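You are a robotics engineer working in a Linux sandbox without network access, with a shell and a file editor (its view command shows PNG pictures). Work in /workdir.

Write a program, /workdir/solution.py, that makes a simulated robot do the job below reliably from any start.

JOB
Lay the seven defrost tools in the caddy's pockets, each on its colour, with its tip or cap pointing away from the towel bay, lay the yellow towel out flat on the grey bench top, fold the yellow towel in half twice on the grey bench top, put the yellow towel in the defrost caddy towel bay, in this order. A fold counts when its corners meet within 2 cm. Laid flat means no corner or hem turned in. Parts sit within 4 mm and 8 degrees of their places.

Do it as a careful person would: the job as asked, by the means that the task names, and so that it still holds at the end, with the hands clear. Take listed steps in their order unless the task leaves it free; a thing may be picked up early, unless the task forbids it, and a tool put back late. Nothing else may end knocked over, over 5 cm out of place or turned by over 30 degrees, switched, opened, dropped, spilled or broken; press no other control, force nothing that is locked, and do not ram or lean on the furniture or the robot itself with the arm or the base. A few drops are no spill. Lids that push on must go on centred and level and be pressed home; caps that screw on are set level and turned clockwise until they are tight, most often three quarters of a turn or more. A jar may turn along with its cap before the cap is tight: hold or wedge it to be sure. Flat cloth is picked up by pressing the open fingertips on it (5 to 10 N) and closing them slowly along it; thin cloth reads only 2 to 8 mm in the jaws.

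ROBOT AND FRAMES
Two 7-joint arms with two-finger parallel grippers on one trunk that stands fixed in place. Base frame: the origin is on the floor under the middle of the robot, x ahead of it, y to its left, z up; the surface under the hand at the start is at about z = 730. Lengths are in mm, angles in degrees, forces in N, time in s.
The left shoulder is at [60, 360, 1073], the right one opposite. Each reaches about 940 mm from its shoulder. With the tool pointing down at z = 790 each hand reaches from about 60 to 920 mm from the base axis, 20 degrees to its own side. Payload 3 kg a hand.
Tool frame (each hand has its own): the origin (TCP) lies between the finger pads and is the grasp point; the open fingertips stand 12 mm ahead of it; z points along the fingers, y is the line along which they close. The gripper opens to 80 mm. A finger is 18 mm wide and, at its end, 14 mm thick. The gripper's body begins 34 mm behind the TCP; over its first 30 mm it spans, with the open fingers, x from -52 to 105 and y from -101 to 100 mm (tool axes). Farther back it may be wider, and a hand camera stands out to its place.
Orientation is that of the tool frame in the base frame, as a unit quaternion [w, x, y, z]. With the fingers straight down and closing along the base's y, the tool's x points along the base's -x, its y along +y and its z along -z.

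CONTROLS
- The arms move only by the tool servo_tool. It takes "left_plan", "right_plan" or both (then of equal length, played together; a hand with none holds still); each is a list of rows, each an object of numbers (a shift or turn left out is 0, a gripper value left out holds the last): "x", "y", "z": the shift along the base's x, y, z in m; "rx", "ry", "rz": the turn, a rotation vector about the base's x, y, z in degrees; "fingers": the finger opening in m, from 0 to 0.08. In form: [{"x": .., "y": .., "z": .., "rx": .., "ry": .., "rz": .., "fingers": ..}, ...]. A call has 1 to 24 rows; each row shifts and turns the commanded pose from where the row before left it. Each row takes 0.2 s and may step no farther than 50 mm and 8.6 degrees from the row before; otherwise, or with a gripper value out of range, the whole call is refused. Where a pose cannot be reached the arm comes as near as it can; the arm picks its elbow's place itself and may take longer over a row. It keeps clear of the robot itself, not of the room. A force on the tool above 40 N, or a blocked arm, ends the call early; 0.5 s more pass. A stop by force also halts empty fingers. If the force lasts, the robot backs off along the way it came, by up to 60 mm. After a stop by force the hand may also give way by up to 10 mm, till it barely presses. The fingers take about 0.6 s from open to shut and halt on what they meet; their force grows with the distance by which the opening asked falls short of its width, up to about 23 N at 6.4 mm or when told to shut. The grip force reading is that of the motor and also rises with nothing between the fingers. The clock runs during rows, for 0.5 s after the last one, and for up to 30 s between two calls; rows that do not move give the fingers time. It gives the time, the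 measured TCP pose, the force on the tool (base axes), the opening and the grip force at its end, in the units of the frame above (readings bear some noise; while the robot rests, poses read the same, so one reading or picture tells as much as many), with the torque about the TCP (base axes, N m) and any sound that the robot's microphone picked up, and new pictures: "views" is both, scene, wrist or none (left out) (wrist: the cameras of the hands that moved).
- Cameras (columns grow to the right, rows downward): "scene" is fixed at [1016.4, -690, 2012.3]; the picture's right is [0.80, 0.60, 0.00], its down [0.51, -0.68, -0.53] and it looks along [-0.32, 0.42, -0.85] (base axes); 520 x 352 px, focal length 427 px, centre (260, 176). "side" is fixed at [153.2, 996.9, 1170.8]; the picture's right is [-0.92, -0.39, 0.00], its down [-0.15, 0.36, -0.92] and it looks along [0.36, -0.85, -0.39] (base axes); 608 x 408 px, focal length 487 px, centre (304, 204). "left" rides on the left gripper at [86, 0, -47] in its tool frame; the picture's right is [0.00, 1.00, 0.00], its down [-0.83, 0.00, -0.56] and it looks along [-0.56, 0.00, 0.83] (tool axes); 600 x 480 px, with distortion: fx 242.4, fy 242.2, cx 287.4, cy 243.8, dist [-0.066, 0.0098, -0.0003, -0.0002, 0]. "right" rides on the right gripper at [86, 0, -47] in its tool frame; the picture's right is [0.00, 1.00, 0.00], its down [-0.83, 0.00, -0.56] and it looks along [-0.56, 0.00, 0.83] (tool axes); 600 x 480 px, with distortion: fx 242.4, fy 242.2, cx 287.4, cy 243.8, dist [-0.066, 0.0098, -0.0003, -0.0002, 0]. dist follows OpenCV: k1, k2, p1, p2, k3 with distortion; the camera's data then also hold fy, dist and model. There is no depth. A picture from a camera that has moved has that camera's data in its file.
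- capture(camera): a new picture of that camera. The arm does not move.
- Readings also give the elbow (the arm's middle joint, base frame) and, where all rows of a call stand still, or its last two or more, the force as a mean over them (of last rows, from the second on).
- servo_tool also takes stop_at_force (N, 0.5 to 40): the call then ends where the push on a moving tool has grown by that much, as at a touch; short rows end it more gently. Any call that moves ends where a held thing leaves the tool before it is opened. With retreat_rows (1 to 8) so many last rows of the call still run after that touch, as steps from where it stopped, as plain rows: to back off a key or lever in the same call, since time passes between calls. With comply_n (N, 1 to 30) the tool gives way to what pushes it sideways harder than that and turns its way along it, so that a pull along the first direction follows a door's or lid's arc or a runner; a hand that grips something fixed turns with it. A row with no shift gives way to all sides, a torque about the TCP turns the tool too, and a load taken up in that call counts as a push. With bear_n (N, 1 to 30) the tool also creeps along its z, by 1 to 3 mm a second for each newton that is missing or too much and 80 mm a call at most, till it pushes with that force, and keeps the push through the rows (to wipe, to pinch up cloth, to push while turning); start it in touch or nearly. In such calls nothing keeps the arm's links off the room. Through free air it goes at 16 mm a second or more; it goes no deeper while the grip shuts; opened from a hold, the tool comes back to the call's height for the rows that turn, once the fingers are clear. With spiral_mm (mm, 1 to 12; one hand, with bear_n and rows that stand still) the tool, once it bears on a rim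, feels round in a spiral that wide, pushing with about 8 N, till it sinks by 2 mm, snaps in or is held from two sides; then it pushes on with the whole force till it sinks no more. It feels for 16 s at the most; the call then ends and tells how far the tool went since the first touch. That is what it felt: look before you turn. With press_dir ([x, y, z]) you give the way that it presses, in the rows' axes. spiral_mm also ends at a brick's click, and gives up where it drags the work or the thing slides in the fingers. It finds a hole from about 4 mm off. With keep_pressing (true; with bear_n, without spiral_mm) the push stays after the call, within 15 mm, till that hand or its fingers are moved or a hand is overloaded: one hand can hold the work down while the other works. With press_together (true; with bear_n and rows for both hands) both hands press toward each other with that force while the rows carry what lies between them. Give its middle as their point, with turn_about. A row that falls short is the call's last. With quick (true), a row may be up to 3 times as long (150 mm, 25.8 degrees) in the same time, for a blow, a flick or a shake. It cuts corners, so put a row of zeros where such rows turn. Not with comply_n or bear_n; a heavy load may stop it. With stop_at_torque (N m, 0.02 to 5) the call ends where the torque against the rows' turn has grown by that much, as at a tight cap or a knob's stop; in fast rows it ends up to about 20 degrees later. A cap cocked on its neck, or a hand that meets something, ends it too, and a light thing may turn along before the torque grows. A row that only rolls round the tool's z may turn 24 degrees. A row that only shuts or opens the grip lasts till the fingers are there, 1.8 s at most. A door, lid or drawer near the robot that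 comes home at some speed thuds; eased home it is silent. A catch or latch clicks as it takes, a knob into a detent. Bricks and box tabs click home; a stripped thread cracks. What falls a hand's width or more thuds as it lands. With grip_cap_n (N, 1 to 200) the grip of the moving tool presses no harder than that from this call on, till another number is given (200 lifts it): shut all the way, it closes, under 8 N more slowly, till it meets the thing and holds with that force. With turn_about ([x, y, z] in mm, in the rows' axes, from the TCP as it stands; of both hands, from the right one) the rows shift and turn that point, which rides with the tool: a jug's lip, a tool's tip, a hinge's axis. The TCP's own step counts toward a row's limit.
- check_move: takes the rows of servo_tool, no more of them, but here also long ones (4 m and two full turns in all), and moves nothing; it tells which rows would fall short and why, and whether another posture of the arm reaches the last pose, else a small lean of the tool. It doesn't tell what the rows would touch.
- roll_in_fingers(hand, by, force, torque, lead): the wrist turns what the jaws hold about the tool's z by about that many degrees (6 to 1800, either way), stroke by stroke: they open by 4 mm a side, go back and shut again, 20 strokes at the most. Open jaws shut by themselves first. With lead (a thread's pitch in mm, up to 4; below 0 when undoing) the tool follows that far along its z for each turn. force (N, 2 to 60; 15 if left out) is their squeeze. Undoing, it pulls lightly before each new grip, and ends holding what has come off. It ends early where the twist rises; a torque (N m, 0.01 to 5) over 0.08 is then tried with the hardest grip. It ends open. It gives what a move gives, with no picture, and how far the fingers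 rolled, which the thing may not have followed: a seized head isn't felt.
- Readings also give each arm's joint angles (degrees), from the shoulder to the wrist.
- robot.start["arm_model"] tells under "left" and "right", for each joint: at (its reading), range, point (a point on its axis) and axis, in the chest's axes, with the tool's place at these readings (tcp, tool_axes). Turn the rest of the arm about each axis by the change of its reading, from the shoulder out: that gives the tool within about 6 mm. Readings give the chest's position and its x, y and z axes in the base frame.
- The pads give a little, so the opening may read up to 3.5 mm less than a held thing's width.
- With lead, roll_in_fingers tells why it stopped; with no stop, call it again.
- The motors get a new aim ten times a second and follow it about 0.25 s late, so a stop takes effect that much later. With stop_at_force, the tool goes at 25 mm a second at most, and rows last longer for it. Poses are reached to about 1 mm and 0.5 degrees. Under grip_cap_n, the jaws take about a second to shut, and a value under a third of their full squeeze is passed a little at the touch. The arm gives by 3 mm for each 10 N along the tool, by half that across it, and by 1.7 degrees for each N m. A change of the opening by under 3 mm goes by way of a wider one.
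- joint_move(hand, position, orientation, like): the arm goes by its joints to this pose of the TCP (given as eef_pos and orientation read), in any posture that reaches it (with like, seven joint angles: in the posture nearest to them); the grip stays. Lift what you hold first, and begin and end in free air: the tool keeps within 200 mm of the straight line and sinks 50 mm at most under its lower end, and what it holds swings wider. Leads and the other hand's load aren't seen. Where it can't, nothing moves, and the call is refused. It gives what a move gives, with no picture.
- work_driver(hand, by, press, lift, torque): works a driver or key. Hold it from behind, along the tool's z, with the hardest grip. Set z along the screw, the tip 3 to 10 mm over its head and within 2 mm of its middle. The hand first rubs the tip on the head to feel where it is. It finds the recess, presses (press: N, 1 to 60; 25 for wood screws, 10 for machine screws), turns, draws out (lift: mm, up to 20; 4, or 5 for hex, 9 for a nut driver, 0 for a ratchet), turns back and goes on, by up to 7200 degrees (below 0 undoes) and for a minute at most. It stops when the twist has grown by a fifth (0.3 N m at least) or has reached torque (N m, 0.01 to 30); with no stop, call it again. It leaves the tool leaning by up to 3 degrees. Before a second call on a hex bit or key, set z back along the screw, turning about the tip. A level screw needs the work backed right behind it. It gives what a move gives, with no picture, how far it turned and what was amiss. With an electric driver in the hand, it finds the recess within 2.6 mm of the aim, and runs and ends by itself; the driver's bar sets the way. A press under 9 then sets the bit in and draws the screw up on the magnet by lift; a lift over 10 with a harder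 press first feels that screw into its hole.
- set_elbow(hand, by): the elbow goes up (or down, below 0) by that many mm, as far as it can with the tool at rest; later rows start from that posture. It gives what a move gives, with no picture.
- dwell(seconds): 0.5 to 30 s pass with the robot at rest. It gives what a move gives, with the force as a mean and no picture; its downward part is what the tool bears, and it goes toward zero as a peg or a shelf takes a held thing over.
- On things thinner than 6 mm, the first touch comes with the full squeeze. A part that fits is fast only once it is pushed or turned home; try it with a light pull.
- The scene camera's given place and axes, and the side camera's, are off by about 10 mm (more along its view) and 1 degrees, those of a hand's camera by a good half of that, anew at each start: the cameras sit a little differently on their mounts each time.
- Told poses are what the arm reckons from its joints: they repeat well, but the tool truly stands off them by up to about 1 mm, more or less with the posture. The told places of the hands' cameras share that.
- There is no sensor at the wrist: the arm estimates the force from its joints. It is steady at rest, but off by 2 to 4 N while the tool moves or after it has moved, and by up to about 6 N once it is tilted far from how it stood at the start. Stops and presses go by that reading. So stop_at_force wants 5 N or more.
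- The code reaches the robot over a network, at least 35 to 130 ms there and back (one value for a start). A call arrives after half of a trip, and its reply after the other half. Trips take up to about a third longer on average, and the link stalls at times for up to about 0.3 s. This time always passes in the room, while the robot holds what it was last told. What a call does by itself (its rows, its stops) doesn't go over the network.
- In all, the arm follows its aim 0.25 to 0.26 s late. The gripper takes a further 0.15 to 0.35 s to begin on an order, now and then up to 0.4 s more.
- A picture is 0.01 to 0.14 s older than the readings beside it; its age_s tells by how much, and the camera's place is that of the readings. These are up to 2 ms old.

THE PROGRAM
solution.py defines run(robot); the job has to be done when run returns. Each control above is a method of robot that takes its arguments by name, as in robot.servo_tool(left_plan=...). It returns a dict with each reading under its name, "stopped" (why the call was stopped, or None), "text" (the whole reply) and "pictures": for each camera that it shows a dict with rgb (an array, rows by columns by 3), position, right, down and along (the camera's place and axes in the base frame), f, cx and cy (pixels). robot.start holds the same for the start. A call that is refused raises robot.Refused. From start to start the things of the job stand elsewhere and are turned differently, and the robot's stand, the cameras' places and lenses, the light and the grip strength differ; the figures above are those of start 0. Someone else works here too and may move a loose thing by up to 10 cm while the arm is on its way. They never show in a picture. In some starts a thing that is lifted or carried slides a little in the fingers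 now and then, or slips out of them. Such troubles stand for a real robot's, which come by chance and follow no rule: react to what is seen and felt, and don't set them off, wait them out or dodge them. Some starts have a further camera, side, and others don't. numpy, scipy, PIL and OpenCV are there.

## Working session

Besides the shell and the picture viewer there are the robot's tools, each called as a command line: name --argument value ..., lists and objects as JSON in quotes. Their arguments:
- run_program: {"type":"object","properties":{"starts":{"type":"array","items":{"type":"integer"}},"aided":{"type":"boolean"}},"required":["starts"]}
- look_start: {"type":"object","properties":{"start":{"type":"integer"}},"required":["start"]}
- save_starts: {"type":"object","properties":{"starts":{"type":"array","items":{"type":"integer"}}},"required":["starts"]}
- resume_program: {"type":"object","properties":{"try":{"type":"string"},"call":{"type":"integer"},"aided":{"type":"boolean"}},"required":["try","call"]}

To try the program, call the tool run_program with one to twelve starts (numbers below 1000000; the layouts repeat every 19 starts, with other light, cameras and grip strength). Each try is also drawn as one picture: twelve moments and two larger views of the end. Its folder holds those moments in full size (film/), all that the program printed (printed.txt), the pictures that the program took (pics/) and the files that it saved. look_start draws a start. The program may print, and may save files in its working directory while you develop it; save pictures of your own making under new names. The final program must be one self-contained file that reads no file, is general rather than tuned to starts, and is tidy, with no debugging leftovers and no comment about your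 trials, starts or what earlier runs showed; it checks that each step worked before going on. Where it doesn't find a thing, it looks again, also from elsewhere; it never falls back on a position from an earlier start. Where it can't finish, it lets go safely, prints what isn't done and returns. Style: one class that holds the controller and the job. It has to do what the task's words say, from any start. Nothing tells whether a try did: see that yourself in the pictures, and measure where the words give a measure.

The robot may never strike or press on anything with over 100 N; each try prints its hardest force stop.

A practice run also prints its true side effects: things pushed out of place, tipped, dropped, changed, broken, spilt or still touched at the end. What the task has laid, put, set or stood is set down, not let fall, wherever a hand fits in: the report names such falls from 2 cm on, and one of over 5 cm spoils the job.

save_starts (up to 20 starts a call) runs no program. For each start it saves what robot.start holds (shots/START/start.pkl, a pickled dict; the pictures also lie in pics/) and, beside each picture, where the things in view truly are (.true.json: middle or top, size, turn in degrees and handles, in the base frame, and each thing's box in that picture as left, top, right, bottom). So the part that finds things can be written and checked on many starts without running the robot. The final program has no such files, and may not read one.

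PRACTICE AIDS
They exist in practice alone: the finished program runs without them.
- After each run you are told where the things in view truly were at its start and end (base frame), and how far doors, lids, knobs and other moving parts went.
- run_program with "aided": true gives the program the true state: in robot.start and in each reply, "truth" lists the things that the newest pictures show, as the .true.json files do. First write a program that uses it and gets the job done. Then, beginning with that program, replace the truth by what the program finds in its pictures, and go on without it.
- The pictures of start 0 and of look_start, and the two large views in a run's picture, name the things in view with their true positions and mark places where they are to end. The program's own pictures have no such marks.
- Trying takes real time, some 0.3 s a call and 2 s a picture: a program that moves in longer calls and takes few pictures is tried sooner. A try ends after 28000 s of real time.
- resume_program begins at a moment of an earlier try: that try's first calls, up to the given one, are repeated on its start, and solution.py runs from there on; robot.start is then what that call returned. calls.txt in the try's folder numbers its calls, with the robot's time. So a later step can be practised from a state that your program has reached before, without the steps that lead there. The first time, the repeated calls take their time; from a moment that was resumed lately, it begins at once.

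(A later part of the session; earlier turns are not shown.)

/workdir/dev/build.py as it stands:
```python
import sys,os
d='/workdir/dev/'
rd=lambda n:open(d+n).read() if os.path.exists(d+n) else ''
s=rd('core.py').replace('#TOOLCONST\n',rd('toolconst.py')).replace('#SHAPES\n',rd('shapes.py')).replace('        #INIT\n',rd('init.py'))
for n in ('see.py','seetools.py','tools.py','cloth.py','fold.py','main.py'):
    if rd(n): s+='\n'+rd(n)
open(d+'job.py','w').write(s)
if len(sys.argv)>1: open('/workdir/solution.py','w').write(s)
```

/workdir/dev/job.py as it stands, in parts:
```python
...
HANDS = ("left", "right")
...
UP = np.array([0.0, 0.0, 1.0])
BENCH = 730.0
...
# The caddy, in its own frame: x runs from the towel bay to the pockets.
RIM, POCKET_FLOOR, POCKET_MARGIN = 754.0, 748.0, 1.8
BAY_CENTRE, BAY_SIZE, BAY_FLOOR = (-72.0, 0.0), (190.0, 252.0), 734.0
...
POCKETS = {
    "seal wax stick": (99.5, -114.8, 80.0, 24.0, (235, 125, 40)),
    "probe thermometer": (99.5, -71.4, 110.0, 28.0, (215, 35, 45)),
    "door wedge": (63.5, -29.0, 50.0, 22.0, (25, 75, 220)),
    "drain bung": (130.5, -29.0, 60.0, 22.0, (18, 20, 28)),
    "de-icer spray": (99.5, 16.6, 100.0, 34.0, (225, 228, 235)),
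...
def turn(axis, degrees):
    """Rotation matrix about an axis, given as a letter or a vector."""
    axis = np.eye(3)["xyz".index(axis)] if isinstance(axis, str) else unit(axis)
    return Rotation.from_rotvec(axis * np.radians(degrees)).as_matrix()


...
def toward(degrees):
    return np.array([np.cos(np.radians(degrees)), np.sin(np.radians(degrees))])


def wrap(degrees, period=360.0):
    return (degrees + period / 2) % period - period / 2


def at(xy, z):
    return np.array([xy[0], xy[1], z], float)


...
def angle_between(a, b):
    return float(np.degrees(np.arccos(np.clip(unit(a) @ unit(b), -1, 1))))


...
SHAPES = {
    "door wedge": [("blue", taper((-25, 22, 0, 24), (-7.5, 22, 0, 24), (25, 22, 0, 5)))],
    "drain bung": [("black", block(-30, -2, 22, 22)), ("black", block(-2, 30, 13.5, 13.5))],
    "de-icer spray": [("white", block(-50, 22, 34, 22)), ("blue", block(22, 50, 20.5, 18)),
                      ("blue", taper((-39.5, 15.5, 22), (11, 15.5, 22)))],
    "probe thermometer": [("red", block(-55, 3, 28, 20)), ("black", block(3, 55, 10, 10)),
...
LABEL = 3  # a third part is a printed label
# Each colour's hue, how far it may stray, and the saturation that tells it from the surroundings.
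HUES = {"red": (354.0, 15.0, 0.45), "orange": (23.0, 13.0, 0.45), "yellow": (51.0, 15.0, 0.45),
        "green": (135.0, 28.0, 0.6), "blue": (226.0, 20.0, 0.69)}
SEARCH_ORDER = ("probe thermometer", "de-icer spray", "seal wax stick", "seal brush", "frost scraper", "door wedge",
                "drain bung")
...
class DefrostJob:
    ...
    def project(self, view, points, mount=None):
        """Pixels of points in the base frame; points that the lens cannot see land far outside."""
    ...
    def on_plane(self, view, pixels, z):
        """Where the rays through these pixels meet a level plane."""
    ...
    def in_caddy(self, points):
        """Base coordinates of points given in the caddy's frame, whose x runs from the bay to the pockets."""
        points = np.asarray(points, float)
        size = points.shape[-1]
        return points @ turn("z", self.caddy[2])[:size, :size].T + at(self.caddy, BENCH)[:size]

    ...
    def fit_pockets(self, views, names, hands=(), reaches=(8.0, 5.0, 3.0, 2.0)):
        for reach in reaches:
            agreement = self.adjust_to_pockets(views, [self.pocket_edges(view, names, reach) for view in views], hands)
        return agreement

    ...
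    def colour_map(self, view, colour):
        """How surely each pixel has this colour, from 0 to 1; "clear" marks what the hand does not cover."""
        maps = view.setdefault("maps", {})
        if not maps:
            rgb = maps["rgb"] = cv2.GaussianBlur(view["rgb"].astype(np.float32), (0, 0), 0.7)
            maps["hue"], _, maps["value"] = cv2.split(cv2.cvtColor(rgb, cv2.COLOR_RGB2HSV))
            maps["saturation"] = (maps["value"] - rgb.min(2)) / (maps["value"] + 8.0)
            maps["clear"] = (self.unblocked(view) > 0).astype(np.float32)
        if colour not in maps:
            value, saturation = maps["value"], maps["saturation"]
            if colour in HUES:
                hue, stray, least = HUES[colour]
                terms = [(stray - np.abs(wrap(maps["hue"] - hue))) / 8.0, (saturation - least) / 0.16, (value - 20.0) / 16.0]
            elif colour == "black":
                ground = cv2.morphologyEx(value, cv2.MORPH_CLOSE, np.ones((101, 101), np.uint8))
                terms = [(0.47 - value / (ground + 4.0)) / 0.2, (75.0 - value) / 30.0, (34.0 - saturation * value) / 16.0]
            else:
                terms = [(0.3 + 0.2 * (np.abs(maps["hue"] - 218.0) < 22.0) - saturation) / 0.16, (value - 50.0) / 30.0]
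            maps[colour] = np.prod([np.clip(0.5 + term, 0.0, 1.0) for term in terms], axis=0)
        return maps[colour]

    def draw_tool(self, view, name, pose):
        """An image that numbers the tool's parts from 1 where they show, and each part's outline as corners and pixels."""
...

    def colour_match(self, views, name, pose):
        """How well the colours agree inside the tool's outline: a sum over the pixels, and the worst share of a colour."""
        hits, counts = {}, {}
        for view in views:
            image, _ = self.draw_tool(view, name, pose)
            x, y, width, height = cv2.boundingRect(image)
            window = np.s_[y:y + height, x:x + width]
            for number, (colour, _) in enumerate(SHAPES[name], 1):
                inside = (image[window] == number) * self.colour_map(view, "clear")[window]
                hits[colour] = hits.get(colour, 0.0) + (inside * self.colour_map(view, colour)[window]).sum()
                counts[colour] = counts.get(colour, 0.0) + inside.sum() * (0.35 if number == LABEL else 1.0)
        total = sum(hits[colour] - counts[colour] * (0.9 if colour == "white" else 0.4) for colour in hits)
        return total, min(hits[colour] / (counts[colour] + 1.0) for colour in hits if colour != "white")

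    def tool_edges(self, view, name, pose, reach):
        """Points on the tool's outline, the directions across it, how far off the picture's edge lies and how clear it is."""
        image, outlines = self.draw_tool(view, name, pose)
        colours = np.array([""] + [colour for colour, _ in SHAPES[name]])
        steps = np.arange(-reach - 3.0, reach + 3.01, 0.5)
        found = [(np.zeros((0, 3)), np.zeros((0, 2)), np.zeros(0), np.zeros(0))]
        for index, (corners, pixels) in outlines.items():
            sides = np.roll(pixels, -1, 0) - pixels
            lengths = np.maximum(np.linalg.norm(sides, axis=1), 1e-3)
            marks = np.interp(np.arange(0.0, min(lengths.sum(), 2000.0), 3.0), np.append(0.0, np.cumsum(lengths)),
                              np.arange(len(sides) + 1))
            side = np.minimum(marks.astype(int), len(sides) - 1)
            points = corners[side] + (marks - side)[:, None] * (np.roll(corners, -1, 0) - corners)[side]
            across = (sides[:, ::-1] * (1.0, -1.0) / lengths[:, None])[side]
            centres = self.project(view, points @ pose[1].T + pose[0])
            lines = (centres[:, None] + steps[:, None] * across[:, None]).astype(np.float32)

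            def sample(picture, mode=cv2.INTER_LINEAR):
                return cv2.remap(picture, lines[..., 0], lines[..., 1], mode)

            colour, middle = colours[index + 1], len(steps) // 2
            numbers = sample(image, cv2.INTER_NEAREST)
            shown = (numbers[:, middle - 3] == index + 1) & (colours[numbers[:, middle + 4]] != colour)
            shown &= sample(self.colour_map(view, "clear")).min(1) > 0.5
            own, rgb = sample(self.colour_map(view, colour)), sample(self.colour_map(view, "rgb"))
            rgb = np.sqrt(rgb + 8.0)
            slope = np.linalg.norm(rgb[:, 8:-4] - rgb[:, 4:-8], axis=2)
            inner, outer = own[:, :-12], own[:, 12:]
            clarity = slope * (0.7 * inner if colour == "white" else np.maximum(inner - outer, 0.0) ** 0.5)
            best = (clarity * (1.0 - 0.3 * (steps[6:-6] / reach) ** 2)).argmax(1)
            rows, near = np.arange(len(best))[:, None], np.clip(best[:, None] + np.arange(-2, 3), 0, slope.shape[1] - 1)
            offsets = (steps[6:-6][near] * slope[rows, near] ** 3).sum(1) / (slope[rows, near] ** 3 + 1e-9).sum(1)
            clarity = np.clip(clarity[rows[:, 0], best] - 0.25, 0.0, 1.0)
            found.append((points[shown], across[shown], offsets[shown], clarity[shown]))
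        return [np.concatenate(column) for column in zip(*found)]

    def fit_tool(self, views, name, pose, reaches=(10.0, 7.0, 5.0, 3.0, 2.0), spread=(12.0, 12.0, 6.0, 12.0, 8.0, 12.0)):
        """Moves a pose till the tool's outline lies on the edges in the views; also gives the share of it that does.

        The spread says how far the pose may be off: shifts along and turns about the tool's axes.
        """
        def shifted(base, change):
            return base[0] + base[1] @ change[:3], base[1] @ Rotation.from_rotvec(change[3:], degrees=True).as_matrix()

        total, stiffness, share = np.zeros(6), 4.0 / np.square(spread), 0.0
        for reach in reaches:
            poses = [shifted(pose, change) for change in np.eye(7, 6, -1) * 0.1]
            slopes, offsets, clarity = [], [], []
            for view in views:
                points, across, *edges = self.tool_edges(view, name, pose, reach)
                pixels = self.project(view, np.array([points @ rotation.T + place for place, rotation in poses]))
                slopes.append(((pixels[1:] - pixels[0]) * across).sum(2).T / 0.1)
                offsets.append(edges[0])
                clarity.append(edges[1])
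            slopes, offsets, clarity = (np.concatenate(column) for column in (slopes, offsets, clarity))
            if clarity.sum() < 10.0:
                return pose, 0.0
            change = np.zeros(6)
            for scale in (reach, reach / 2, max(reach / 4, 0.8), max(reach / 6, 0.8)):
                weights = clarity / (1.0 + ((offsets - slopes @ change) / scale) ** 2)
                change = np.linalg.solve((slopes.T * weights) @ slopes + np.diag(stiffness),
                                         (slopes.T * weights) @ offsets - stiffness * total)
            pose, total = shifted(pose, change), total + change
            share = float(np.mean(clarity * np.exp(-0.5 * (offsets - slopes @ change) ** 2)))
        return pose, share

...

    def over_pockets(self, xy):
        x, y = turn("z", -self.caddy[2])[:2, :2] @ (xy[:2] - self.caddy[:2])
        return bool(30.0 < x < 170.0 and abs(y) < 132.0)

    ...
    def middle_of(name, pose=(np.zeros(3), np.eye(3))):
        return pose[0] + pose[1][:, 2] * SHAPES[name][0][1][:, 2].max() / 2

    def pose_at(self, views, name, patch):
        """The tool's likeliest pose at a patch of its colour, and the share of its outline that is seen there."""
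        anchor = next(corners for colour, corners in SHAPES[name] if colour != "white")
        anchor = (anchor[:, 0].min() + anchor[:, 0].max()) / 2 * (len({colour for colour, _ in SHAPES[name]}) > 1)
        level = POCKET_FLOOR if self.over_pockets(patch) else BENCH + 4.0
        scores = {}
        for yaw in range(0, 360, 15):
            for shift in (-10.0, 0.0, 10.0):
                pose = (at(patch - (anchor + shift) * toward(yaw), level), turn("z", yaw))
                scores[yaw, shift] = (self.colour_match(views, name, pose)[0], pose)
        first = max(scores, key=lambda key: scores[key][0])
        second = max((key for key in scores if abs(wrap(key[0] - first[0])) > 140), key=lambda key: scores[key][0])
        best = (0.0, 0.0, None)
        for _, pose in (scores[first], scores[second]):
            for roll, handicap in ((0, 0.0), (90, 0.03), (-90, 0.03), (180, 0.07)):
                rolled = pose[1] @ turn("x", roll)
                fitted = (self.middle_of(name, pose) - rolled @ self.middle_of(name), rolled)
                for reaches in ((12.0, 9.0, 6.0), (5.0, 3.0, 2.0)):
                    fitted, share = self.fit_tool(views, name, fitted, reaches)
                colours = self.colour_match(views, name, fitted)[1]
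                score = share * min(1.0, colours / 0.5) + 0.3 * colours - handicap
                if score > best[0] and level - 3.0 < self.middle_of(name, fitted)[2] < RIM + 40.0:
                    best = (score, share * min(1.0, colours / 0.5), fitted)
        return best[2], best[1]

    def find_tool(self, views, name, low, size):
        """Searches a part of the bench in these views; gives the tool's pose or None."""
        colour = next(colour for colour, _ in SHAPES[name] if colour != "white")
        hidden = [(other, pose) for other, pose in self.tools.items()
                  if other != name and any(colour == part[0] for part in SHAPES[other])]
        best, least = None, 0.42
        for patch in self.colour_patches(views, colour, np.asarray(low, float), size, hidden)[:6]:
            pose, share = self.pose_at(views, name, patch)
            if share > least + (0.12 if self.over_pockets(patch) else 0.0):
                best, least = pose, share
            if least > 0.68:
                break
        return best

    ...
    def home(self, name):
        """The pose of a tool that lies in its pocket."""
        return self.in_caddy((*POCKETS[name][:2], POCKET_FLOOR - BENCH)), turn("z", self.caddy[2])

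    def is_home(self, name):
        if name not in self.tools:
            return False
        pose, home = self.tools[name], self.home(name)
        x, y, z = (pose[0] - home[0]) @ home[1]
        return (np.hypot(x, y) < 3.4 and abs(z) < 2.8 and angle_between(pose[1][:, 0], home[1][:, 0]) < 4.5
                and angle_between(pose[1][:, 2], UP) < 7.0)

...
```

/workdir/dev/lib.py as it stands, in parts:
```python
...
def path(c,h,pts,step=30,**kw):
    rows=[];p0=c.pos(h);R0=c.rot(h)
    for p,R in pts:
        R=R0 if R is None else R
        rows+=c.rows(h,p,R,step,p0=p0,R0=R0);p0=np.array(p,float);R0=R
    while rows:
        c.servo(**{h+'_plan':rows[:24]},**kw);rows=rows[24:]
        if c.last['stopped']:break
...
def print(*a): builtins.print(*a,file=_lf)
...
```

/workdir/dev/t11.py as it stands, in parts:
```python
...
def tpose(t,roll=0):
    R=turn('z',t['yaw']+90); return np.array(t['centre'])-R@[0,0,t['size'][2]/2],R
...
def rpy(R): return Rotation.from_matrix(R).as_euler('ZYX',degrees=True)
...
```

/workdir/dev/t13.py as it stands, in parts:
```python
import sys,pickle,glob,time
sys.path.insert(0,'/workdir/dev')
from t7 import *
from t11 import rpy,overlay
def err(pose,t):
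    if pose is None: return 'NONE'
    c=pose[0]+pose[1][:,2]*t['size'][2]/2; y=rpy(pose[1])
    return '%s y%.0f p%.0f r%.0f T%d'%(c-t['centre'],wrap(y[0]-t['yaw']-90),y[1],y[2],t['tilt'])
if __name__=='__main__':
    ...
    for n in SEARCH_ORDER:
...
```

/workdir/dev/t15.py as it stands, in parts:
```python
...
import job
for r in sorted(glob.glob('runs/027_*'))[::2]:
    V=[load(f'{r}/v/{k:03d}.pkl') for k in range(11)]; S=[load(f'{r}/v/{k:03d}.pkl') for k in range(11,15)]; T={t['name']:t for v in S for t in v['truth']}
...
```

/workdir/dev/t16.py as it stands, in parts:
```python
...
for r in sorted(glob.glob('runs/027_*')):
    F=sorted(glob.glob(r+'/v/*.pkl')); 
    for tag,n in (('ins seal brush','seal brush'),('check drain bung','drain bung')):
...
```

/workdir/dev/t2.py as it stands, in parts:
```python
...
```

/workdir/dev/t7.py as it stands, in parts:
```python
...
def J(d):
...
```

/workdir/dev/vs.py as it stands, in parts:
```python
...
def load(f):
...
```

View /workdir/dev/m1.png

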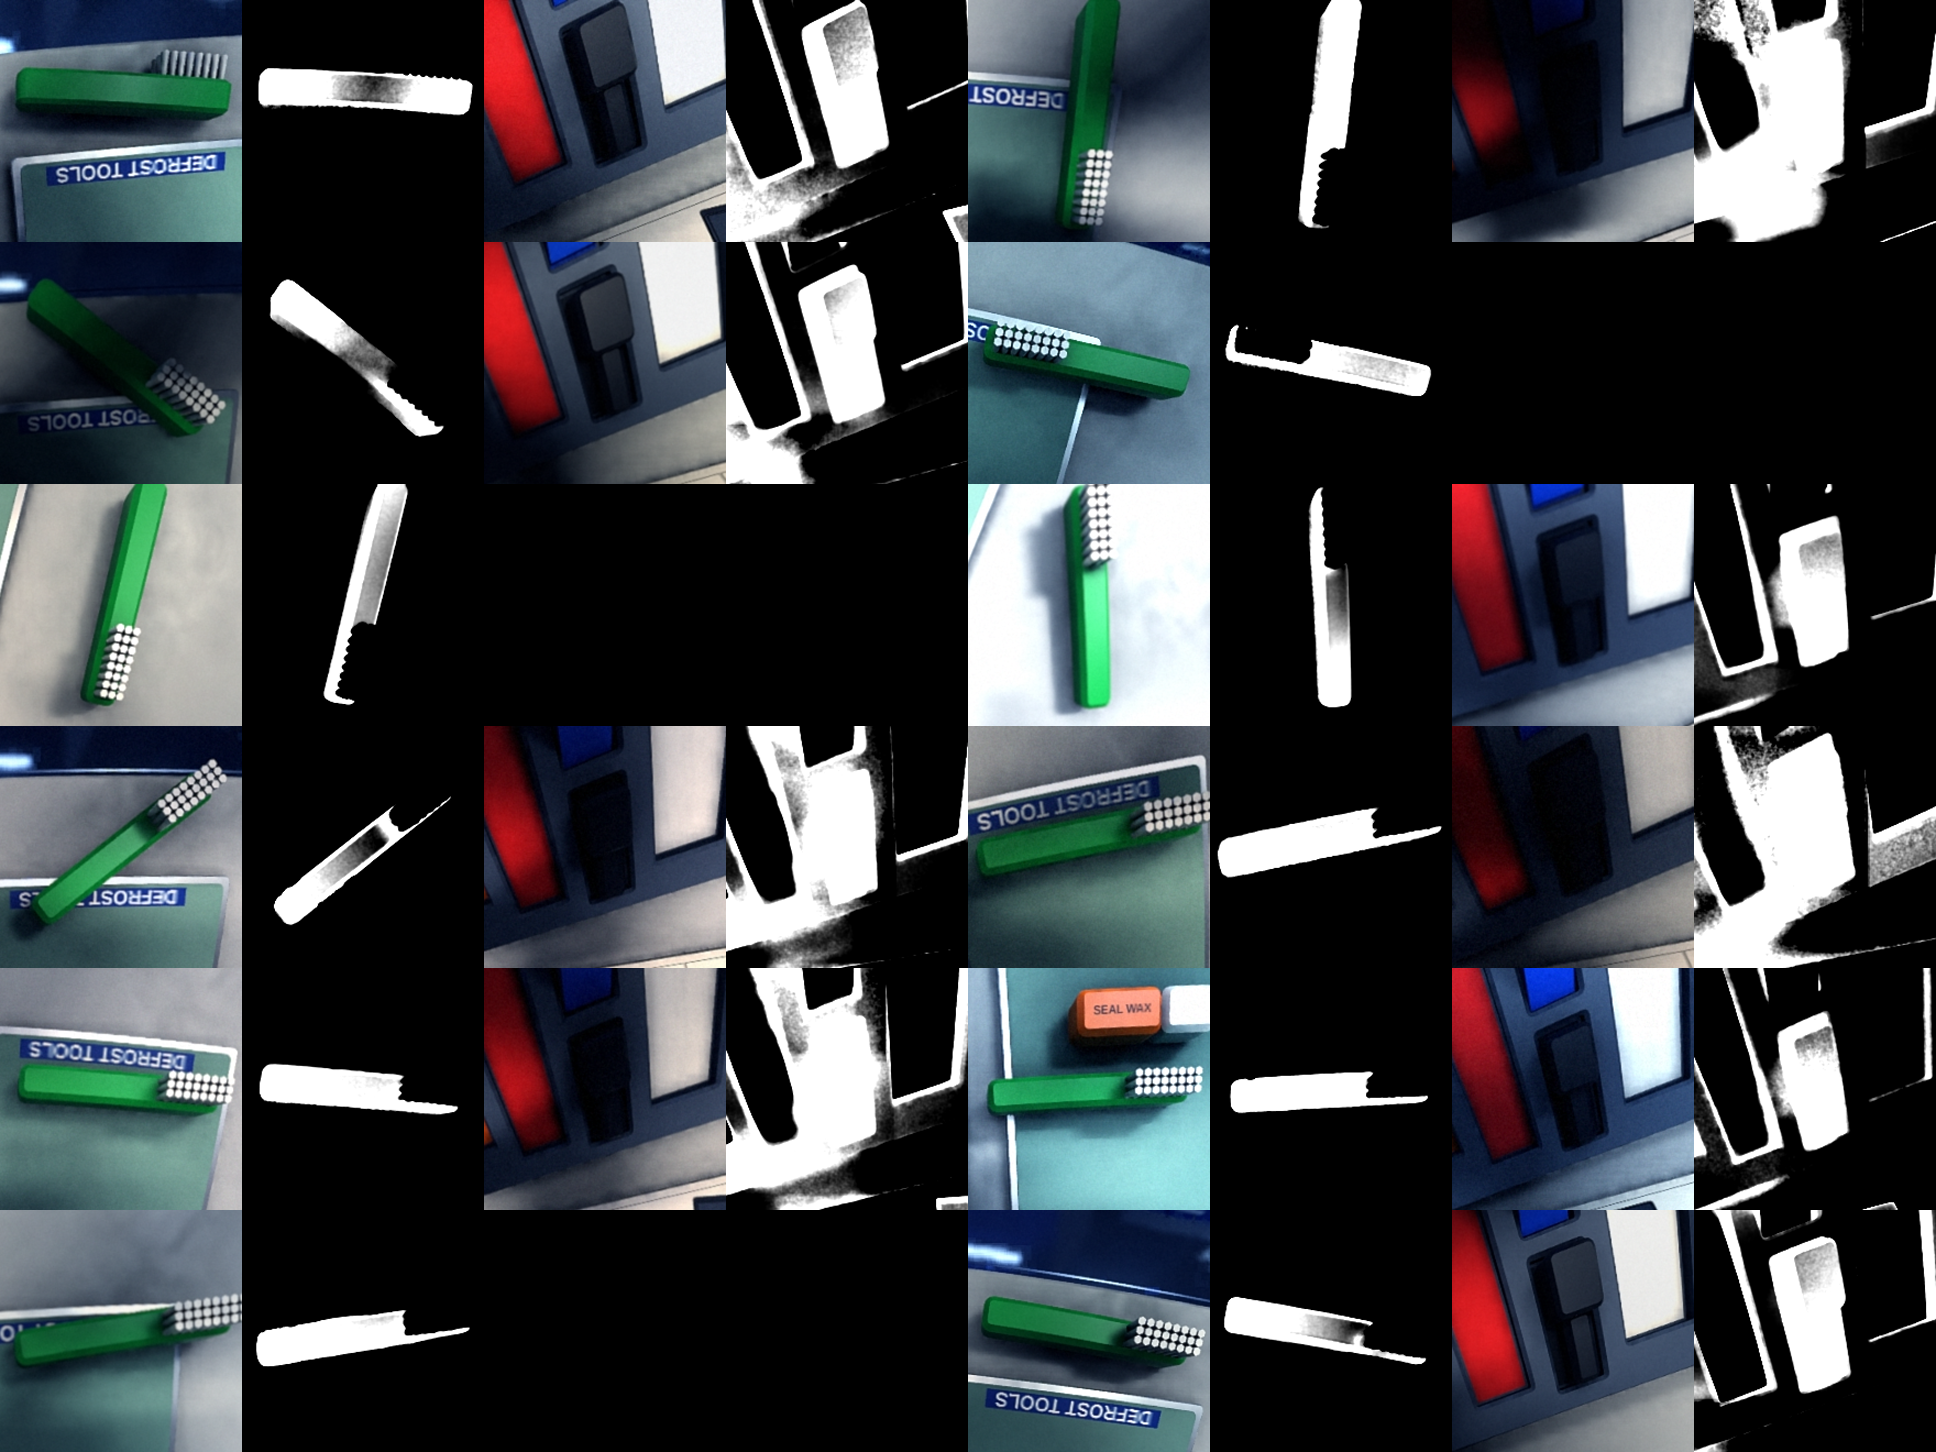

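```bash
cd /workdir; sed -i 's/for fl,mg in .*/for fl,mg in ((748,2.2),(747,2.5),(746.3,2.8),(746.3,3.3),(747,3.)):/; s/\[::2\]/[::4]/' dev/t15.py; python3 dev/t15.py
cat > dev/t17.py <<'E'
from t13 import *
from t11 import tpose
S={}
rng=np.random.default_rng(0)
def add(k,j,v,m):
    j.colour_map(v,'clear'); M=v['maps']; m=m&(M['clear']>0)
    if m.sum()>20: i=rng.choice(m.sum(),60); S.setdefault(k,[]).append(np.stack([M['hue'][m],M['saturation'][m]*100,M['value'][m],M['saturation'][m]*M['value'][m]],1)[i])
for r in sorted(glob.glob('runs/027_*')):
    for f in sorted(glob.glob(r+'/v/*.pkl'))[11:60]:
        v=load(f); j=J(v)
        if v['tag'].startswith('held'): continue
        T={t['name']:t for t in v['truth']}; allm=np.zeros((480,600),np.uint8)
        for n in SHAPES:
            if n in T:
                img,_=j.draw_tool(v,n,tpose(T[n])); allm|=img
                if T[n]['tilt']==0 and (v['tag']=='survey' or n in v['tag']):
                    for k in range(len(SHAPES[n])): add((n,k),j,v,cv2.erode((img==k+1).astype(np.uint8),np.ones((5,5),np.uint8))>0)
        free=cv2.dilate(allm,np.ones((21,21),np.uint8))==0; c=v['caddy']
        for k,(x0,x1,y0,y1,z) in dict(board=(-130,160,185,305,738),bench=(-200,200,350,500,730),bay=(-160,10,-120,120,734)).items():
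            m=np.zeros((480,600),np.uint8); P=np.array([(x,y,z) for x in np.linspace(x0,x1,9) for y in np.linspace(y0,y1,9)])+(c[0],c[1],0); px=j.project(v,P)
            for p in px:
                if 0<p[0]<600 and 0<p[1]<480: cv2.circle(m,tuple(p.astype(int).tolist()),3,1,-1)
            add((k,0),j,v,(m>0)&free)
for k in sorted(S):
    a=np.vstack(S[k]); h=a[:,0]
    if 'thermo' in k[0] and k[1]==0: a[:,0]=wrap(h)
    print('%-18s %d'%k,*[n+str(np.percentile(a[:,i],[1,8,50,92,99]).round().astype(int).tolist()).replace(' ','') for i,n in enumerate('HSVC')])
E
python3 dev/t17.py
```

```text
start19 748 2.2 0.962 0.253 [ 1.2  0.4 -0. ] [0.3 0.4 1.2]
start19 747 2.5 0.963 0.262 [ 1.2  0.4 -0. ] [0.3 0.4 0.5]
start19 746.3 2.8 0.951 0.287 [ 1.2  0.4 -0. ] [ 0.2  0.4 -0.2]
start19 746.3 3.3 0.951 0.285 [ 1.2  0.4 -0. ] [ 0.2  0.4 -0.4]
start19 747 3.0 0.947 0.275 [ 1.1  0.4 -0. ] [0.3 0.4 0.2]
start26 748 2.2 0.943 0.280 [ 0.1  0.2 -0.2] [-1.1  0.4  0.7]
start26 747 2.5 0.945 0.295 [ 0.1  0.1 -0.1] [-1.1  0.4  0.2]
start26 746.3 2.8 0.929 0.312 [ 0.1  0.1 -0.1] [-1.2  0.4 -0.4]
start26 746.3 3.3 0.932 0.304 [ 0.1  0.1 -0.1] [-1.1  0.4 -0.5]
start26 747 3.0 0.934 0.299 [ 0.1  0.1 -0.1] [-1.1  0.4 -0. ]
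start34 748 2.2 0.969 0.252 [1.  0.6 0.2] [0.3 0.1 1. ]
start34 747 2.5 0.967 0.265 [1.1 0.6 0.1] [0.4 0.1 0.1]
start34 746.3 2.8 0.960 0.281 [1.1 0.7 0.1] [ 0.5  0.1 -0.7]
start34 746.3 3.3 0.960 0.263 [1.1 0.7 0.1] [ 0.5  0.1 -0.8]
start34 747 3.0 0.963 0.253 [1.  0.7 0.1] [ 0.5  0.1 -0.1]
bay                0 H[212,214,218,222,229] S[12,31,43,62,72] V[13,35,91,152,200] C[6,20,34,66,84]
bench              0 H[11,46,207,238,344] S[0,2,8,30,58] V[27,94,169,241,255] C[0,3,13,48,60]
board              0 H[146,153,170,193,217] S[17,21,28,45,62] V[18,72,154,212,254] C[11,26,38,66,79]
de-icer spray      0 H[12,37,192,259,347] S[0,0,3,34,59] V[20,81,235,255,255] C[0,0,7,31,56]
de-icer spray      1 H[208,218,225,229,236] S[56,69,86,93,94] V[30,81,200,255,255] C[21,67,165,208,222]
de-icer spray      2 H[198,217,226,230,236] S[6,17,47,81,87] V[45,89,173,243,254] C[14,31,70,127,163]
door wedge         0 H[213,221,226,233,237] S[43,76,89,93,94] V[20,59,184,254,255] C[14,44,163,224,235]
drain bung         0 H[211,217,223,234,241] S[14,31,50,63,70] V[2,6,28,64,114] C[0,2,15,28,40]
drain bung         1 H[211,217,224,233,240] S[11,29,52,64,69] V[2,6,23,57,111] C[0,2,13,26,41]
frost scraper      0 H[42,43,54,61,85] S[22,38,72,89,93] V[15,39,222,255,255] C[7,24,135,190,213]
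frost scraper      1 H[43,44,56,61,72] S[18,43,71,92,94] V[14,70,236,255,255] C[7,46,147,194,224]
probe thermometer  0 H[-95,-12,-3,-1,0] S[27,57,78,86,88] V[5,29,210,255,255] C[2,19,155,200,213]
probe thermometer  1 H[205,215,222,237,345] S[13,25,48,63,73] V[2,6,28,68,104] C[0,2,13,30,42]
probe thermometer  2 H[6,31,120,201,348] S[0,4,14,34,56] V[15,51,168,251,255] C[1,7,18,41,87]
seal brush         0 H[135,138,144,168,213] S[28,62,79,88,91] V[4,20,124,221,255] C[1,14,99,172,212]
seal brush         1 H[26,73,194,220,315] S[0,1,13,67,84] V[16,39,135,242,255] C[0,2,14,47,94]
seal wax stick     0 H[5,12,19,32,346] S[31,54,76,89,92] V[14,57,208,255,255] C[5,39,147,196,213]
seal wax stick     1 H[10,31,196,264,349] S[0,0,5,32,52] V[32,77,220,255,255] C[0,0,9,38,50]
```

```bash
cd /workdir/dev; python3 - <<'E'
s=open('toolconst.py').read()
s=s.replace("754.0, 748.0, 1.8","754.0, 746.7, 2.6")
open('toolconst.py','w').write(s)
s=open('shapes.py').read()
a=s.index('HUES = {'); b=s.index('SEARCH_ORDER')
s=s[:a]+'''HUES = {"red": (347.0, 17.0, 0.32), "orange": (21.0, 16.0, 0.34), "yellow": (57.0, 20.0, 0.3),
        "green": (138.0, 24.0, 0.46), "blue": (226.0, 20.0, 0.69)}
'''+s[b:]
open('shapes.py','w').write(s)
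s=open('seetools.py').read()
s=s.replace("(value - 20.0) / 16.0]","(value - 12.0) / 10.0]")
s=s.replace('''                terms = [(0.3 + 0.2 * (np.abs(maps["hue"] - 218.0) < 22.0) - saturation) / 0.16, (value - 50.0) / 30.0]
''','''                limit = np.where(np.abs(maps["hue"] - 220.0) < 25.0, 52.0, 12.0 + 0.09 * value)
                terms = [(limit - saturation * value) / 16.0, (value - 30.0) / 30.0]
''')
a=s.index('    def colour_match'); b=s.index('    def tool_edges')
s=s[:a]+'''    def colour_match(self, views, name, pose):
        """How well the colours agree inside the tool's outline: as a sum over the pixels, and as a share of them."""
        total, hits, count = 0.0, 0.0, 1.0
        for view in views:
            image, _ = self.draw_tool(view, name, pose)
            x, y, width, height = cv2.boundingRect(image)
            window = np.s_[y:y + height, x:x + width]
            for number, (colour, _) in enumerate(SHAPES[name], 1):
                inside = (image[window] == number) * self.colour_map(view, "clear")[window]
                agree = self.colour_map(view, SHAPES[name][0][0] if number == LABEL else colour)[window]
                found = (inside * (np.minimum(1.5 * (1.0 - agree), 1.0) if number == LABEL else agree)).sum()
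                total += found - inside.sum() * (0.8 if colour == "white" or number == LABEL else 0.4)
                hits, count = hits + found, count + inside.sum()
        return total, hits / count

'''+s[b:]
s=s.replace('''        steps = np.arange(-reach - 3.0, reach + 3.01, 0.5)
''','''        steps = np.arange(-reach - 3.0, reach + 3.01, 0.5)
        x, y, length, width, _ = POCKETS[name]
        rim = np.array([(-1, -1), (1, -1), (1, 1), (-1, 1)]) * (np.array([length, width]) / 2 + POCKET_MARGIN) + (x, y)
        rim = self.project(view, np.column_stack([self.in_caddy(rim), np.full(4, RIM)]))
        if colours[1] == "black":
            cv2.fillConvexPoly(image, np.round(rim).astype(np.int32), 1) if not image.any() else None
''') if False else s
s=s.replace('''            clarity = slope * (0.7 * inner if colour == "white" else np.maximum(inner - outer, 0.0) ** 0.5)
''','''            if index + 1 == LABEL:
                body = sample(self.colour_map(view, colours[1]))
                clarity = slope * np.maximum(body[:, 12:] - body[:, :-12], 0.0) ** 0.5
            elif colour == "white":
                clarity = slope * inner
            elif colour == "black":
                clarity = np.maximum((rgb[:, 8:-4] - rgb[:, 4:-8]).sum(2), 0.0) * 0.6 * inner ** 0.5
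            else:
                clarity = slope * np.maximum(inner - outer, 0.0) ** 0.5
''')
s=s.replace('''            shown &= sample(self.colour_map(view, "clear")).min(1) > 0.5
''','''            shown &= sample(self.colour_map(view, "clear")).min(1) > 0.5
            if colour == "black":
                shown &= ~self.in_pocket(self.on_plane(view, lines[:, middle + 4], RIM), name, POCKET_MARGIN + 0.5)
''')
s=s.replace('''    def over_pockets(self, xy):''','''    def in_pocket(self, points, name, margin):
        x, y, length, width, _ = POCKETS[name]
        local = (points[:, :2] - self.caddy[:2]) @ turn("z", self.caddy[2])[:2, :2] - (x, y)
        return np.all(np.abs(local) < np.array([length, width]) / 2 + margin, axis=1)

    def over_pockets(self, xy):''')
s=s.replace("spread=(12.0, 12.0, 6.0, 12.0, 8.0, 12.0)","spread=(20.0, 20.0, 8.0, 8.0, 8.0, 20.0)").replace("4.0 / np.square(spread)","25.0 / np.square(spread)")
a=s.index('    def pose_at'); b=s.index('    def find_tool')
s=s[:a]+'''    def pose_at(self, views, name, patch):
        """The tool's likeliest pose at a patch of its colour, and a score for it, which is over 1 for a clear sight."""
        colour, anchor = next(part for part in SHAPES[name] if part[0] != "white")
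        anchor = anchor[:, 0].mean() * (SHAPES[name][-1][0] != colour or name == "de-icer spray")
        level = (POCKET_FLOOR if self.over_pockets(patch) else BENCH + 4.0) + self.middle_of(name)[2]

        def slid(yaw, roll=0):
            rotation = turn("z", yaw) @ turn("x", roll)
            poses = [(at(patch - (anchor + shift) * toward(yaw), level) - rotation @ self.middle_of(name), rotation)
                     for shift in (-21.0, -10.0, 0.0, 10.0)]
            return max(((self.colour_match(views, name, pose)[0], pose) for pose in poses), key=lambda found: found[0])

        matches = {yaw: slid(yaw)[0] for yaw in range(0, 360, 15)}
        first = max(matches, key=matches.get)
        second = max((yaw for yaw in matches if abs(wrap(yaw - first)) > 140), key=matches.get)
        best = (None, 0.0)
        for yaw in (first, second):
            for roll in (0, 90, -90, 180):
                pose = slid(yaw, roll)[1]
                for reaches in ((12.0, 9.0, 6.0), (5.0, 3.0, 2.0)):
                    pose, share = self.fit_tool(views, name, pose, reaches)
                tilt = angle_between(pose[1][:, 2], UP)
                score = share + self.colour_match(views, name, pose)[1] - 0.4 - 0.05 * round(tilt / 90.0)
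                lowest = (np.vstack([part for _, part in SHAPES[name]]) @ pose[1][2]).min() + pose[0][2]
                if score > best[1] and abs(wrap(tilt, 90.0)) < 36.0 and level - 18.0 < lowest + self.middle_of(name)[2] < RIM + 35:
                    best = (pose, score)
        return best

'''+s[b:]
s=s.replace("best, least = None, 0.42","best, least = None, 0.8").replace("if least > 0.68:","if least > 1.2:").replace("pose, share = self.pose_at","pose, score = self.pose_at").replace("if share > least + (0.12","if score > least + (0.12").replace("best, least = pose, share","best, least = pose, score")
open('seetools.py','w').write(s)
E
python3 build.py; cat > bench.py <<'E'
from t13 import *
from t11 import tpose
import job,os
def groups(pat):
    for r in sorted(glob.glob(pat)):
        F=sorted(glob.glob(r+'/v/*.pkl')); tags=[pickle.load(open(f,'rb'))['tag'] for f in F]
        cf=r+'/cal2.pkl'
        if not os.path.exists(cf):
            V=[load(f) for f in F[:11]]; j=J(V[0]); j.caddy,j.mount=pickle.load(open(r+'/cal.pkl','rb')); j.fit_pockets(V,POCKETS,HANDS,(3.,2.,2.)); pickle.dump((j.caddy,j.mount),open(cf,'wb'))
        cal=pickle.load(open(cf,'rb')); k=11; seen=set()
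        while k<len(F):
            t=tags[k]; n={'sur':4,'ins':2,'che':2}.get(t[:3],1)
            if t not in seen and tags[k:k+n]==[t]*n:
                seen.add(t); yield r,k,t,F[k:k+n],cal
            k+=n
def setup(F,cal):
    V=[load(f) for f in F]; j=J(V[0]); j.caddy,j.mount=cal[0].copy(),dict(cal[1]); return j,V,{t['name']:t for v in V for t in v['truth']}
def errs(j,n,p,t):
    y=rpy(p[1]); return np.array([*(j.middle_of(n,p)-t['centre']),wrap(y[0]-t['yaw']-90) if t['tilt']<60 else 0,angle_between(p[1][:,2],UP)-t['tilt']])
if __name__=='__main__':
  mode=sys.argv[2]; E={}; SC={}
  for r,k,tag,F,cal in groups(sys.argv[1]):
    if not tag.startswith(mode): continue
    j,V,T=setup(F,cal)
    for n in (SEARCH_ORDER if mode=='sur' else [tag.split(' ',1)[1]]):
        if n not in T: continue
        t=T[n]
        if mode=='sur': p=j.find_tool(V,n,j.in_caddy((0,300))-(360,260),(720.,520.))
        elif mode=='ins':
            j.tools={o:tpose(T[o]) for o in SHAPES if o in T and o!=n}; p=j.find_tool(V,n,np.array(t['centre'][:2])-150,(300.,300.))
        else: p,s=j.fit_tool(V,n,j.home(n),(6.,4.,3.,2.),spread=(6.,6.,4.,3.,4.,4.))
        if p is None: print(r[5:],k,n,'NONE',t['centre']); continue
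        j.tools[n]=p; e=errs(j,n,p,t); sc=(j.fit_tool(V,n,p,(2.,))[1],j.colour_match(V,n,p)[1])
        if np.abs(e[:3]).max()>3.5 or abs(e[3])>4 or abs(e[4])>12 or (mode=='che' and not j.is_home(n)): print(r[5:],k,n,e,rpy(p[1]),'T%d'%t['tilt'],'%.2f %.2f'%sc)
        else: E.setdefault(n,[]).append(e); SC.setdefault(n,[]).append(sc)
  for n in E: print('%-18s'%n,len(E[n]),np.mean(E[n],0),np.std(E[n],0),'share',(100*np.min(SC[n],0)).round(),(100*np.mean(SC[n],0)).round())
E
cd ..; time (python3 dev/bench.py 'runs/027_*' che; python3 dev/bench.py 'runs/027_*' ins > /tmp/a & python3 dev/bench.py 'runs/027_*' sur; wait; cat /tmp/a)
```

```text
027_start23 59 seal brush [ 0.3  1.3 -3.3  1.5  2.5] [ 1.5 -2.  -1.5] T0 0.39 0.76
027_start24 25 drain bung [ 0.2 -0.4  0.9 -0.3  0.6] [-0.3 -0.5  0.3] T0 0.88 0.98
027_start24 53 seal brush [-2.   0.3 -6.7 -1.   0.8] [-1.  -0.3  0.8] T0 0.46 0.79
027_start25 48 seal brush [-0.4  0.6 -6.9 -0.   1.8] [-0.   1.5  1. ] T0 0.52 0.70
027_start26 51 seal brush [ 0.5  3.  -4.1 -0.6  2.3] [-0.6  1.6  1.7] T0 0.55 0.83
027_start28 98 seal brush [-0.9  0.4 -6.3 -0.4  1.5] [-0.4  1.3  0.8] T0 0.59 0.83
027_start30 59 seal brush [ 0.7  2.3 -5.2  0.4  2.4] [0.4 0.4 2.4] T0 0.58 0.86
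027_start32 62 seal brush [ 0.9 -0.1 -6.3 -0.   1.9] [-0.   1.9  0.3] T0 0.45 0.77
027_start34 93 seal brush [ 0.4  2.7 -4.9  0.6  2.3] [0.6 0.3 2.3] T0 0.63 0.86
027_start35 57 seal brush [-0.4  0.8 -6.3  0.1  0.5] [ 0.1 -0.2  0.5] T0 0.60 0.81
027_start36 43 seal brush [-0.1  1.1 -6.9  0.5  1.3] [-0.5  1.2  0.4] T0 0.56 0.82
027_start37 93 seal brush [ 0.8 -0.2 -5.8 -0.1  2.1] [-0.1  2.1  0.1] T0 0.49 0.79
door wedge         11 [-0.1  0.4  0.7  0.1  0.9] [0.7 0.5 0.2 0.5 0.4] share [61. 88.] [78. 93.]
drain bung         8 [ 0.5  0.1  0.8 -0.2  0.5] [0.5 0.5 0.4 0.5 0.1] share [78. 91.] [87. 97.]
de-icer spray      12 [0.1 0.2 0.7 0.  0.9] [0.6 0.5 0.3 0.4 0.2] share [64. 75.] [75. 85.]
probe thermometer  12 [ 0.1  0.3  0.9 -0.1  0.6] [0.8 0.5 0.3 0.6 0.3] share [62. 88.] [68. 92.]
seal wax stick     12 [-0.1  0.2  0.2  0.   1. ] [0.5 0.6 0.4 0.4 0.5] share [58. 84.] [73. 90.]
frost scraper      5 [ 0.1  0.9  1.4 -0.1  0.8] [1.2 0.6 0.8 0.4 0.3] share [55. 96.] [58. 97.]
027_start19 11 seal brush NONE [326.0, 402.0, 739.0]
027_start23 11 seal brush [ 249.3 -230.8   -8.7   -4.1   64.4] [-2.1  3.3 64.4] T0 0.88 0.87
027_start23 11 frost scraper [-1.2  0.2  3.6 -0.7  1.9] [90.3  1.2 -1.6] T0 0.80 0.89
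027_start23 11 door wedge [-57.5 239.1   0.5  40.9 -10.1] [-88.1  -2.8   0.6] T13 0.46 0.77
027_start24 11 de-icer spray [ -2.   -0.1  -0.9  -0.8 159.8] [  92.2    9.7 -172.6] T8 0.81 0.86
027_start24 11 seal brush [ 293.7 -181.4   -9.5  130.5   59.4] [179.5  -0.9 -66.4] T7 0.81 0.88
027_start25 11 seal brush [ -4.6  -0.8 -11.   -4.   12.5] [-92.    5.7 -11.1] T0 0.59 0.82
027_start25 11 frost scraper [-2.3  0.4  6.  -1.   8.1] [87.   3.8 -7.1] T0 0.75 0.89
027_start25 11 drain bung NONE [274.0, 360.0, 741.0]
027_start26 11 seal brush [-0.5  0.7 -5.9  0.8  1.2] [ 4.8  1.1 -0.4] T0 0.77 0.85
027_start26 11 door wedge NONE [336.0, 295.0, 750.0]
027_start26 11 drain bung [ 496.9 -141.3   10.8 -110.5   81.9] [ 85.5 -19.4  90.9] T9 0.42 0.90
027_start28 11 seal brush [-1.9 -0.2 -6.  -0.3  0.7] [-152.3    0.4   -0.5] T0 0.80 0.84
027_start28 11 frost scraper [-2.8  1.7  5.9 -0.9  3.8] [86.1  2.5 -2.8] T0 0.69 0.72
027_start28 11 drain bung NONE [443.0, 604.0, 741.0]
027_start30 11 seal wax stick [  0.2  -0.8  -1.6   0.2 -24.8] [-5.8  0.7 -1. ] T26 0.73 0.94
027_start30 11 seal brush NONE [447.0, 418.0, 750.0]
027_start32 11 seal brush [-2.6 -0.  -7.4  2.9  8.7] [95.9  2.2  8.5] T0 0.57 0.87
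027_start34 11 de-icer spray NONE [450.0, 423.0, 745.0]
027_start34 11 seal brush [-0.8  0.1 -8.2  0.6  2.2] [86.6  2.2  0.4] T0 0.77 0.83
027_start35 11 seal brush [ 0.5 -0.7 -7.7  0.1  2.1] [89.1  2.1  0.3] T0 0.69 0.67
027_start35 11 door wedge [ -0.3  -0.6  -1.4   5.8 -21.2] [139.8  -1.3   2.4] T24 0.77 0.91
027_start36 11 seal wax stick NONE [381.0, 373.0, 740.0]
027_start36 11 seal brush [ -1.   -0.2 -10.2   0.9   2.7] [96.9  2.7  0.4] T0 0.65 0.78
027_start36 11 frost scraper [-1.   1.5  5.1 -0.6  5.6] [89.4  2.5 -5. ] T0 0.80 0.97
027_start36 11 drain bung [ -0.4   0.1   1.8   0.  -88.1] [165.9   1.3  -1.4] T90 0.74 0.66
027_start37 11 seal brush NONE [331.0, 458.0, 745.0]
probe thermometer  12 [-0.   0.   0.1  0.1  0.4] [0.5 0.5 0.7 0.8 1.8] share [74. 79.] [85. 91.]
de-icer spray      10 [-0.4  0.2  0.6 -0.3  2.8] [0.4 0.6 0.6 0.6 1.5] share [66. 78.] [82. 89.]
seal wax stick     10 [-0.3  0.1 -0.1 -0.   2.3] [0.6 0.5 0.6 0.4 1.8] share [77. 81.] [86. 92.]
frost scraper      8 [-0.2  0.1  0.7 -0.2  2.3] [0.8 0.6 1.5 0.4 1.3] share [80. 88.] [86. 95.]
door wedge         9 [-0.1  0.2  0.1  0.1  1.8] [0.8 0.7 0.9 0.3 1.5] share [75. 78.] [89. 86.]
drain bung         8 [-0.   0.2  0.5  0.3  2.4] [0.5 0.5 0.5 0.6 1.2] share [72. 47.] [84. 80.]
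027_start19 59 seal brush [ 6.6 -1.3  0.7  0.  88.6] [-97.    0.5 178.7] T90 0.66 0.86
027_start23 55 seal brush [-41.9  -2.4  -3.7 179.6  68.8] [-178.4    0.1  -68.8] T0 0.81 0.92
027_start24 49 seal brush [ -27.9  -33.2  -10.3 -178.8    0.4] [-129.8    5.5    5. ] T7 0.50 0.75
027_start25 23 de-icer spray NONE [436.0, 515.0, 746.0]
027_start25 29 probe thermometer [ 1.4  0.7  0.7  4.2 -0.8] [-60.8  -8.2  -0.6] T9 0.53 0.87
027_start25 44 seal brush [-0.4 -0.4 -6.  -0.2  1.1] [-88.2   1.    0.3] T0 0.57 0.72
027_start26 47 seal brush [ -42.3   -2.6   -5.3 -179.6    1.1] [-175.6    0.     1.1] T0 0.76 0.92
027_start28 21 drain bung NONE [443.0, 604.0, 741.0]
027_start28 89 seal brush [-1.3 -0.1 -6.   0.1 10.1] [-151.9    0.6  -10.1] T0 0.60 0.85
027_start30 52 seal brush [ 0.9 -0.  -6.1 -0.5  1.4] [126.5   6.6  -6.6] T8 0.63 0.85
027_start32 58 seal brush [-0.2 -0.4 -9.3  0.5  3.6] [93.5  3.6 -0.1] T0 0.66 0.86
027_start34 89 seal brush [-0.5 -0.3 -9.2  0.6  3. ] [86.6  3.   0.6] T0 0.70 0.86
027_start35 24 drain bung NONE [670.0, 385.0, 749.0]
027_start35 53 seal brush [ -1.5  -0.8 -10.5   1.6   5.7] [90.6  3.9  4.1] T0 0.68 0.86
027_start36 39 seal brush [-1.3  5.6 -9.3  2.3  9.8] [98.3  9.8  0.5] T0 0.53 0.86
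027_start37 89 seal brush [-0.5 -0.2 -6.7  0.3  2.4] [88.3  2.4 -0.1] T0 0.62 0.83
door wedge         11 [-0.1  0.2 -0.   0.3 -0.3] [0.6 0.5 0.6 1.1 3.1] share [75. 79.] [90. 91.]
drain bung         9 [-0.1  0.1  1.2  0.2  2. ] [0.5 0.5 0.3 0.4 1.7] share [72. 69.] [79. 84.]
de-icer spray      11 [-0.3  0.2  0.4 -0.1  1.4] [0.5 0.5 0.3 0.3 1.1] share [71. 79.] [80. 87.]
probe thermometer  11 [ 0.   0.1  0.6 -0.2  0.9] [0.5 0.4 0.2 0.4 1. ] share [65. 76.] [80. 90.]
seal wax stick     12 [-0.2  0.2 -0.2  0.   1.9] [0.6 0.4 0.6 0.3 3.9] share [74. 75.] [82. 93.]
frost scraper      5 [-0.5  0.6  0.3 -0.1  1.6] [1.2 0.3 0.9 0.2 1.7] share [77. 90.] [87. 96.]
real	1m2.933s
user	1m26.236s
sys	0m1.687s
```

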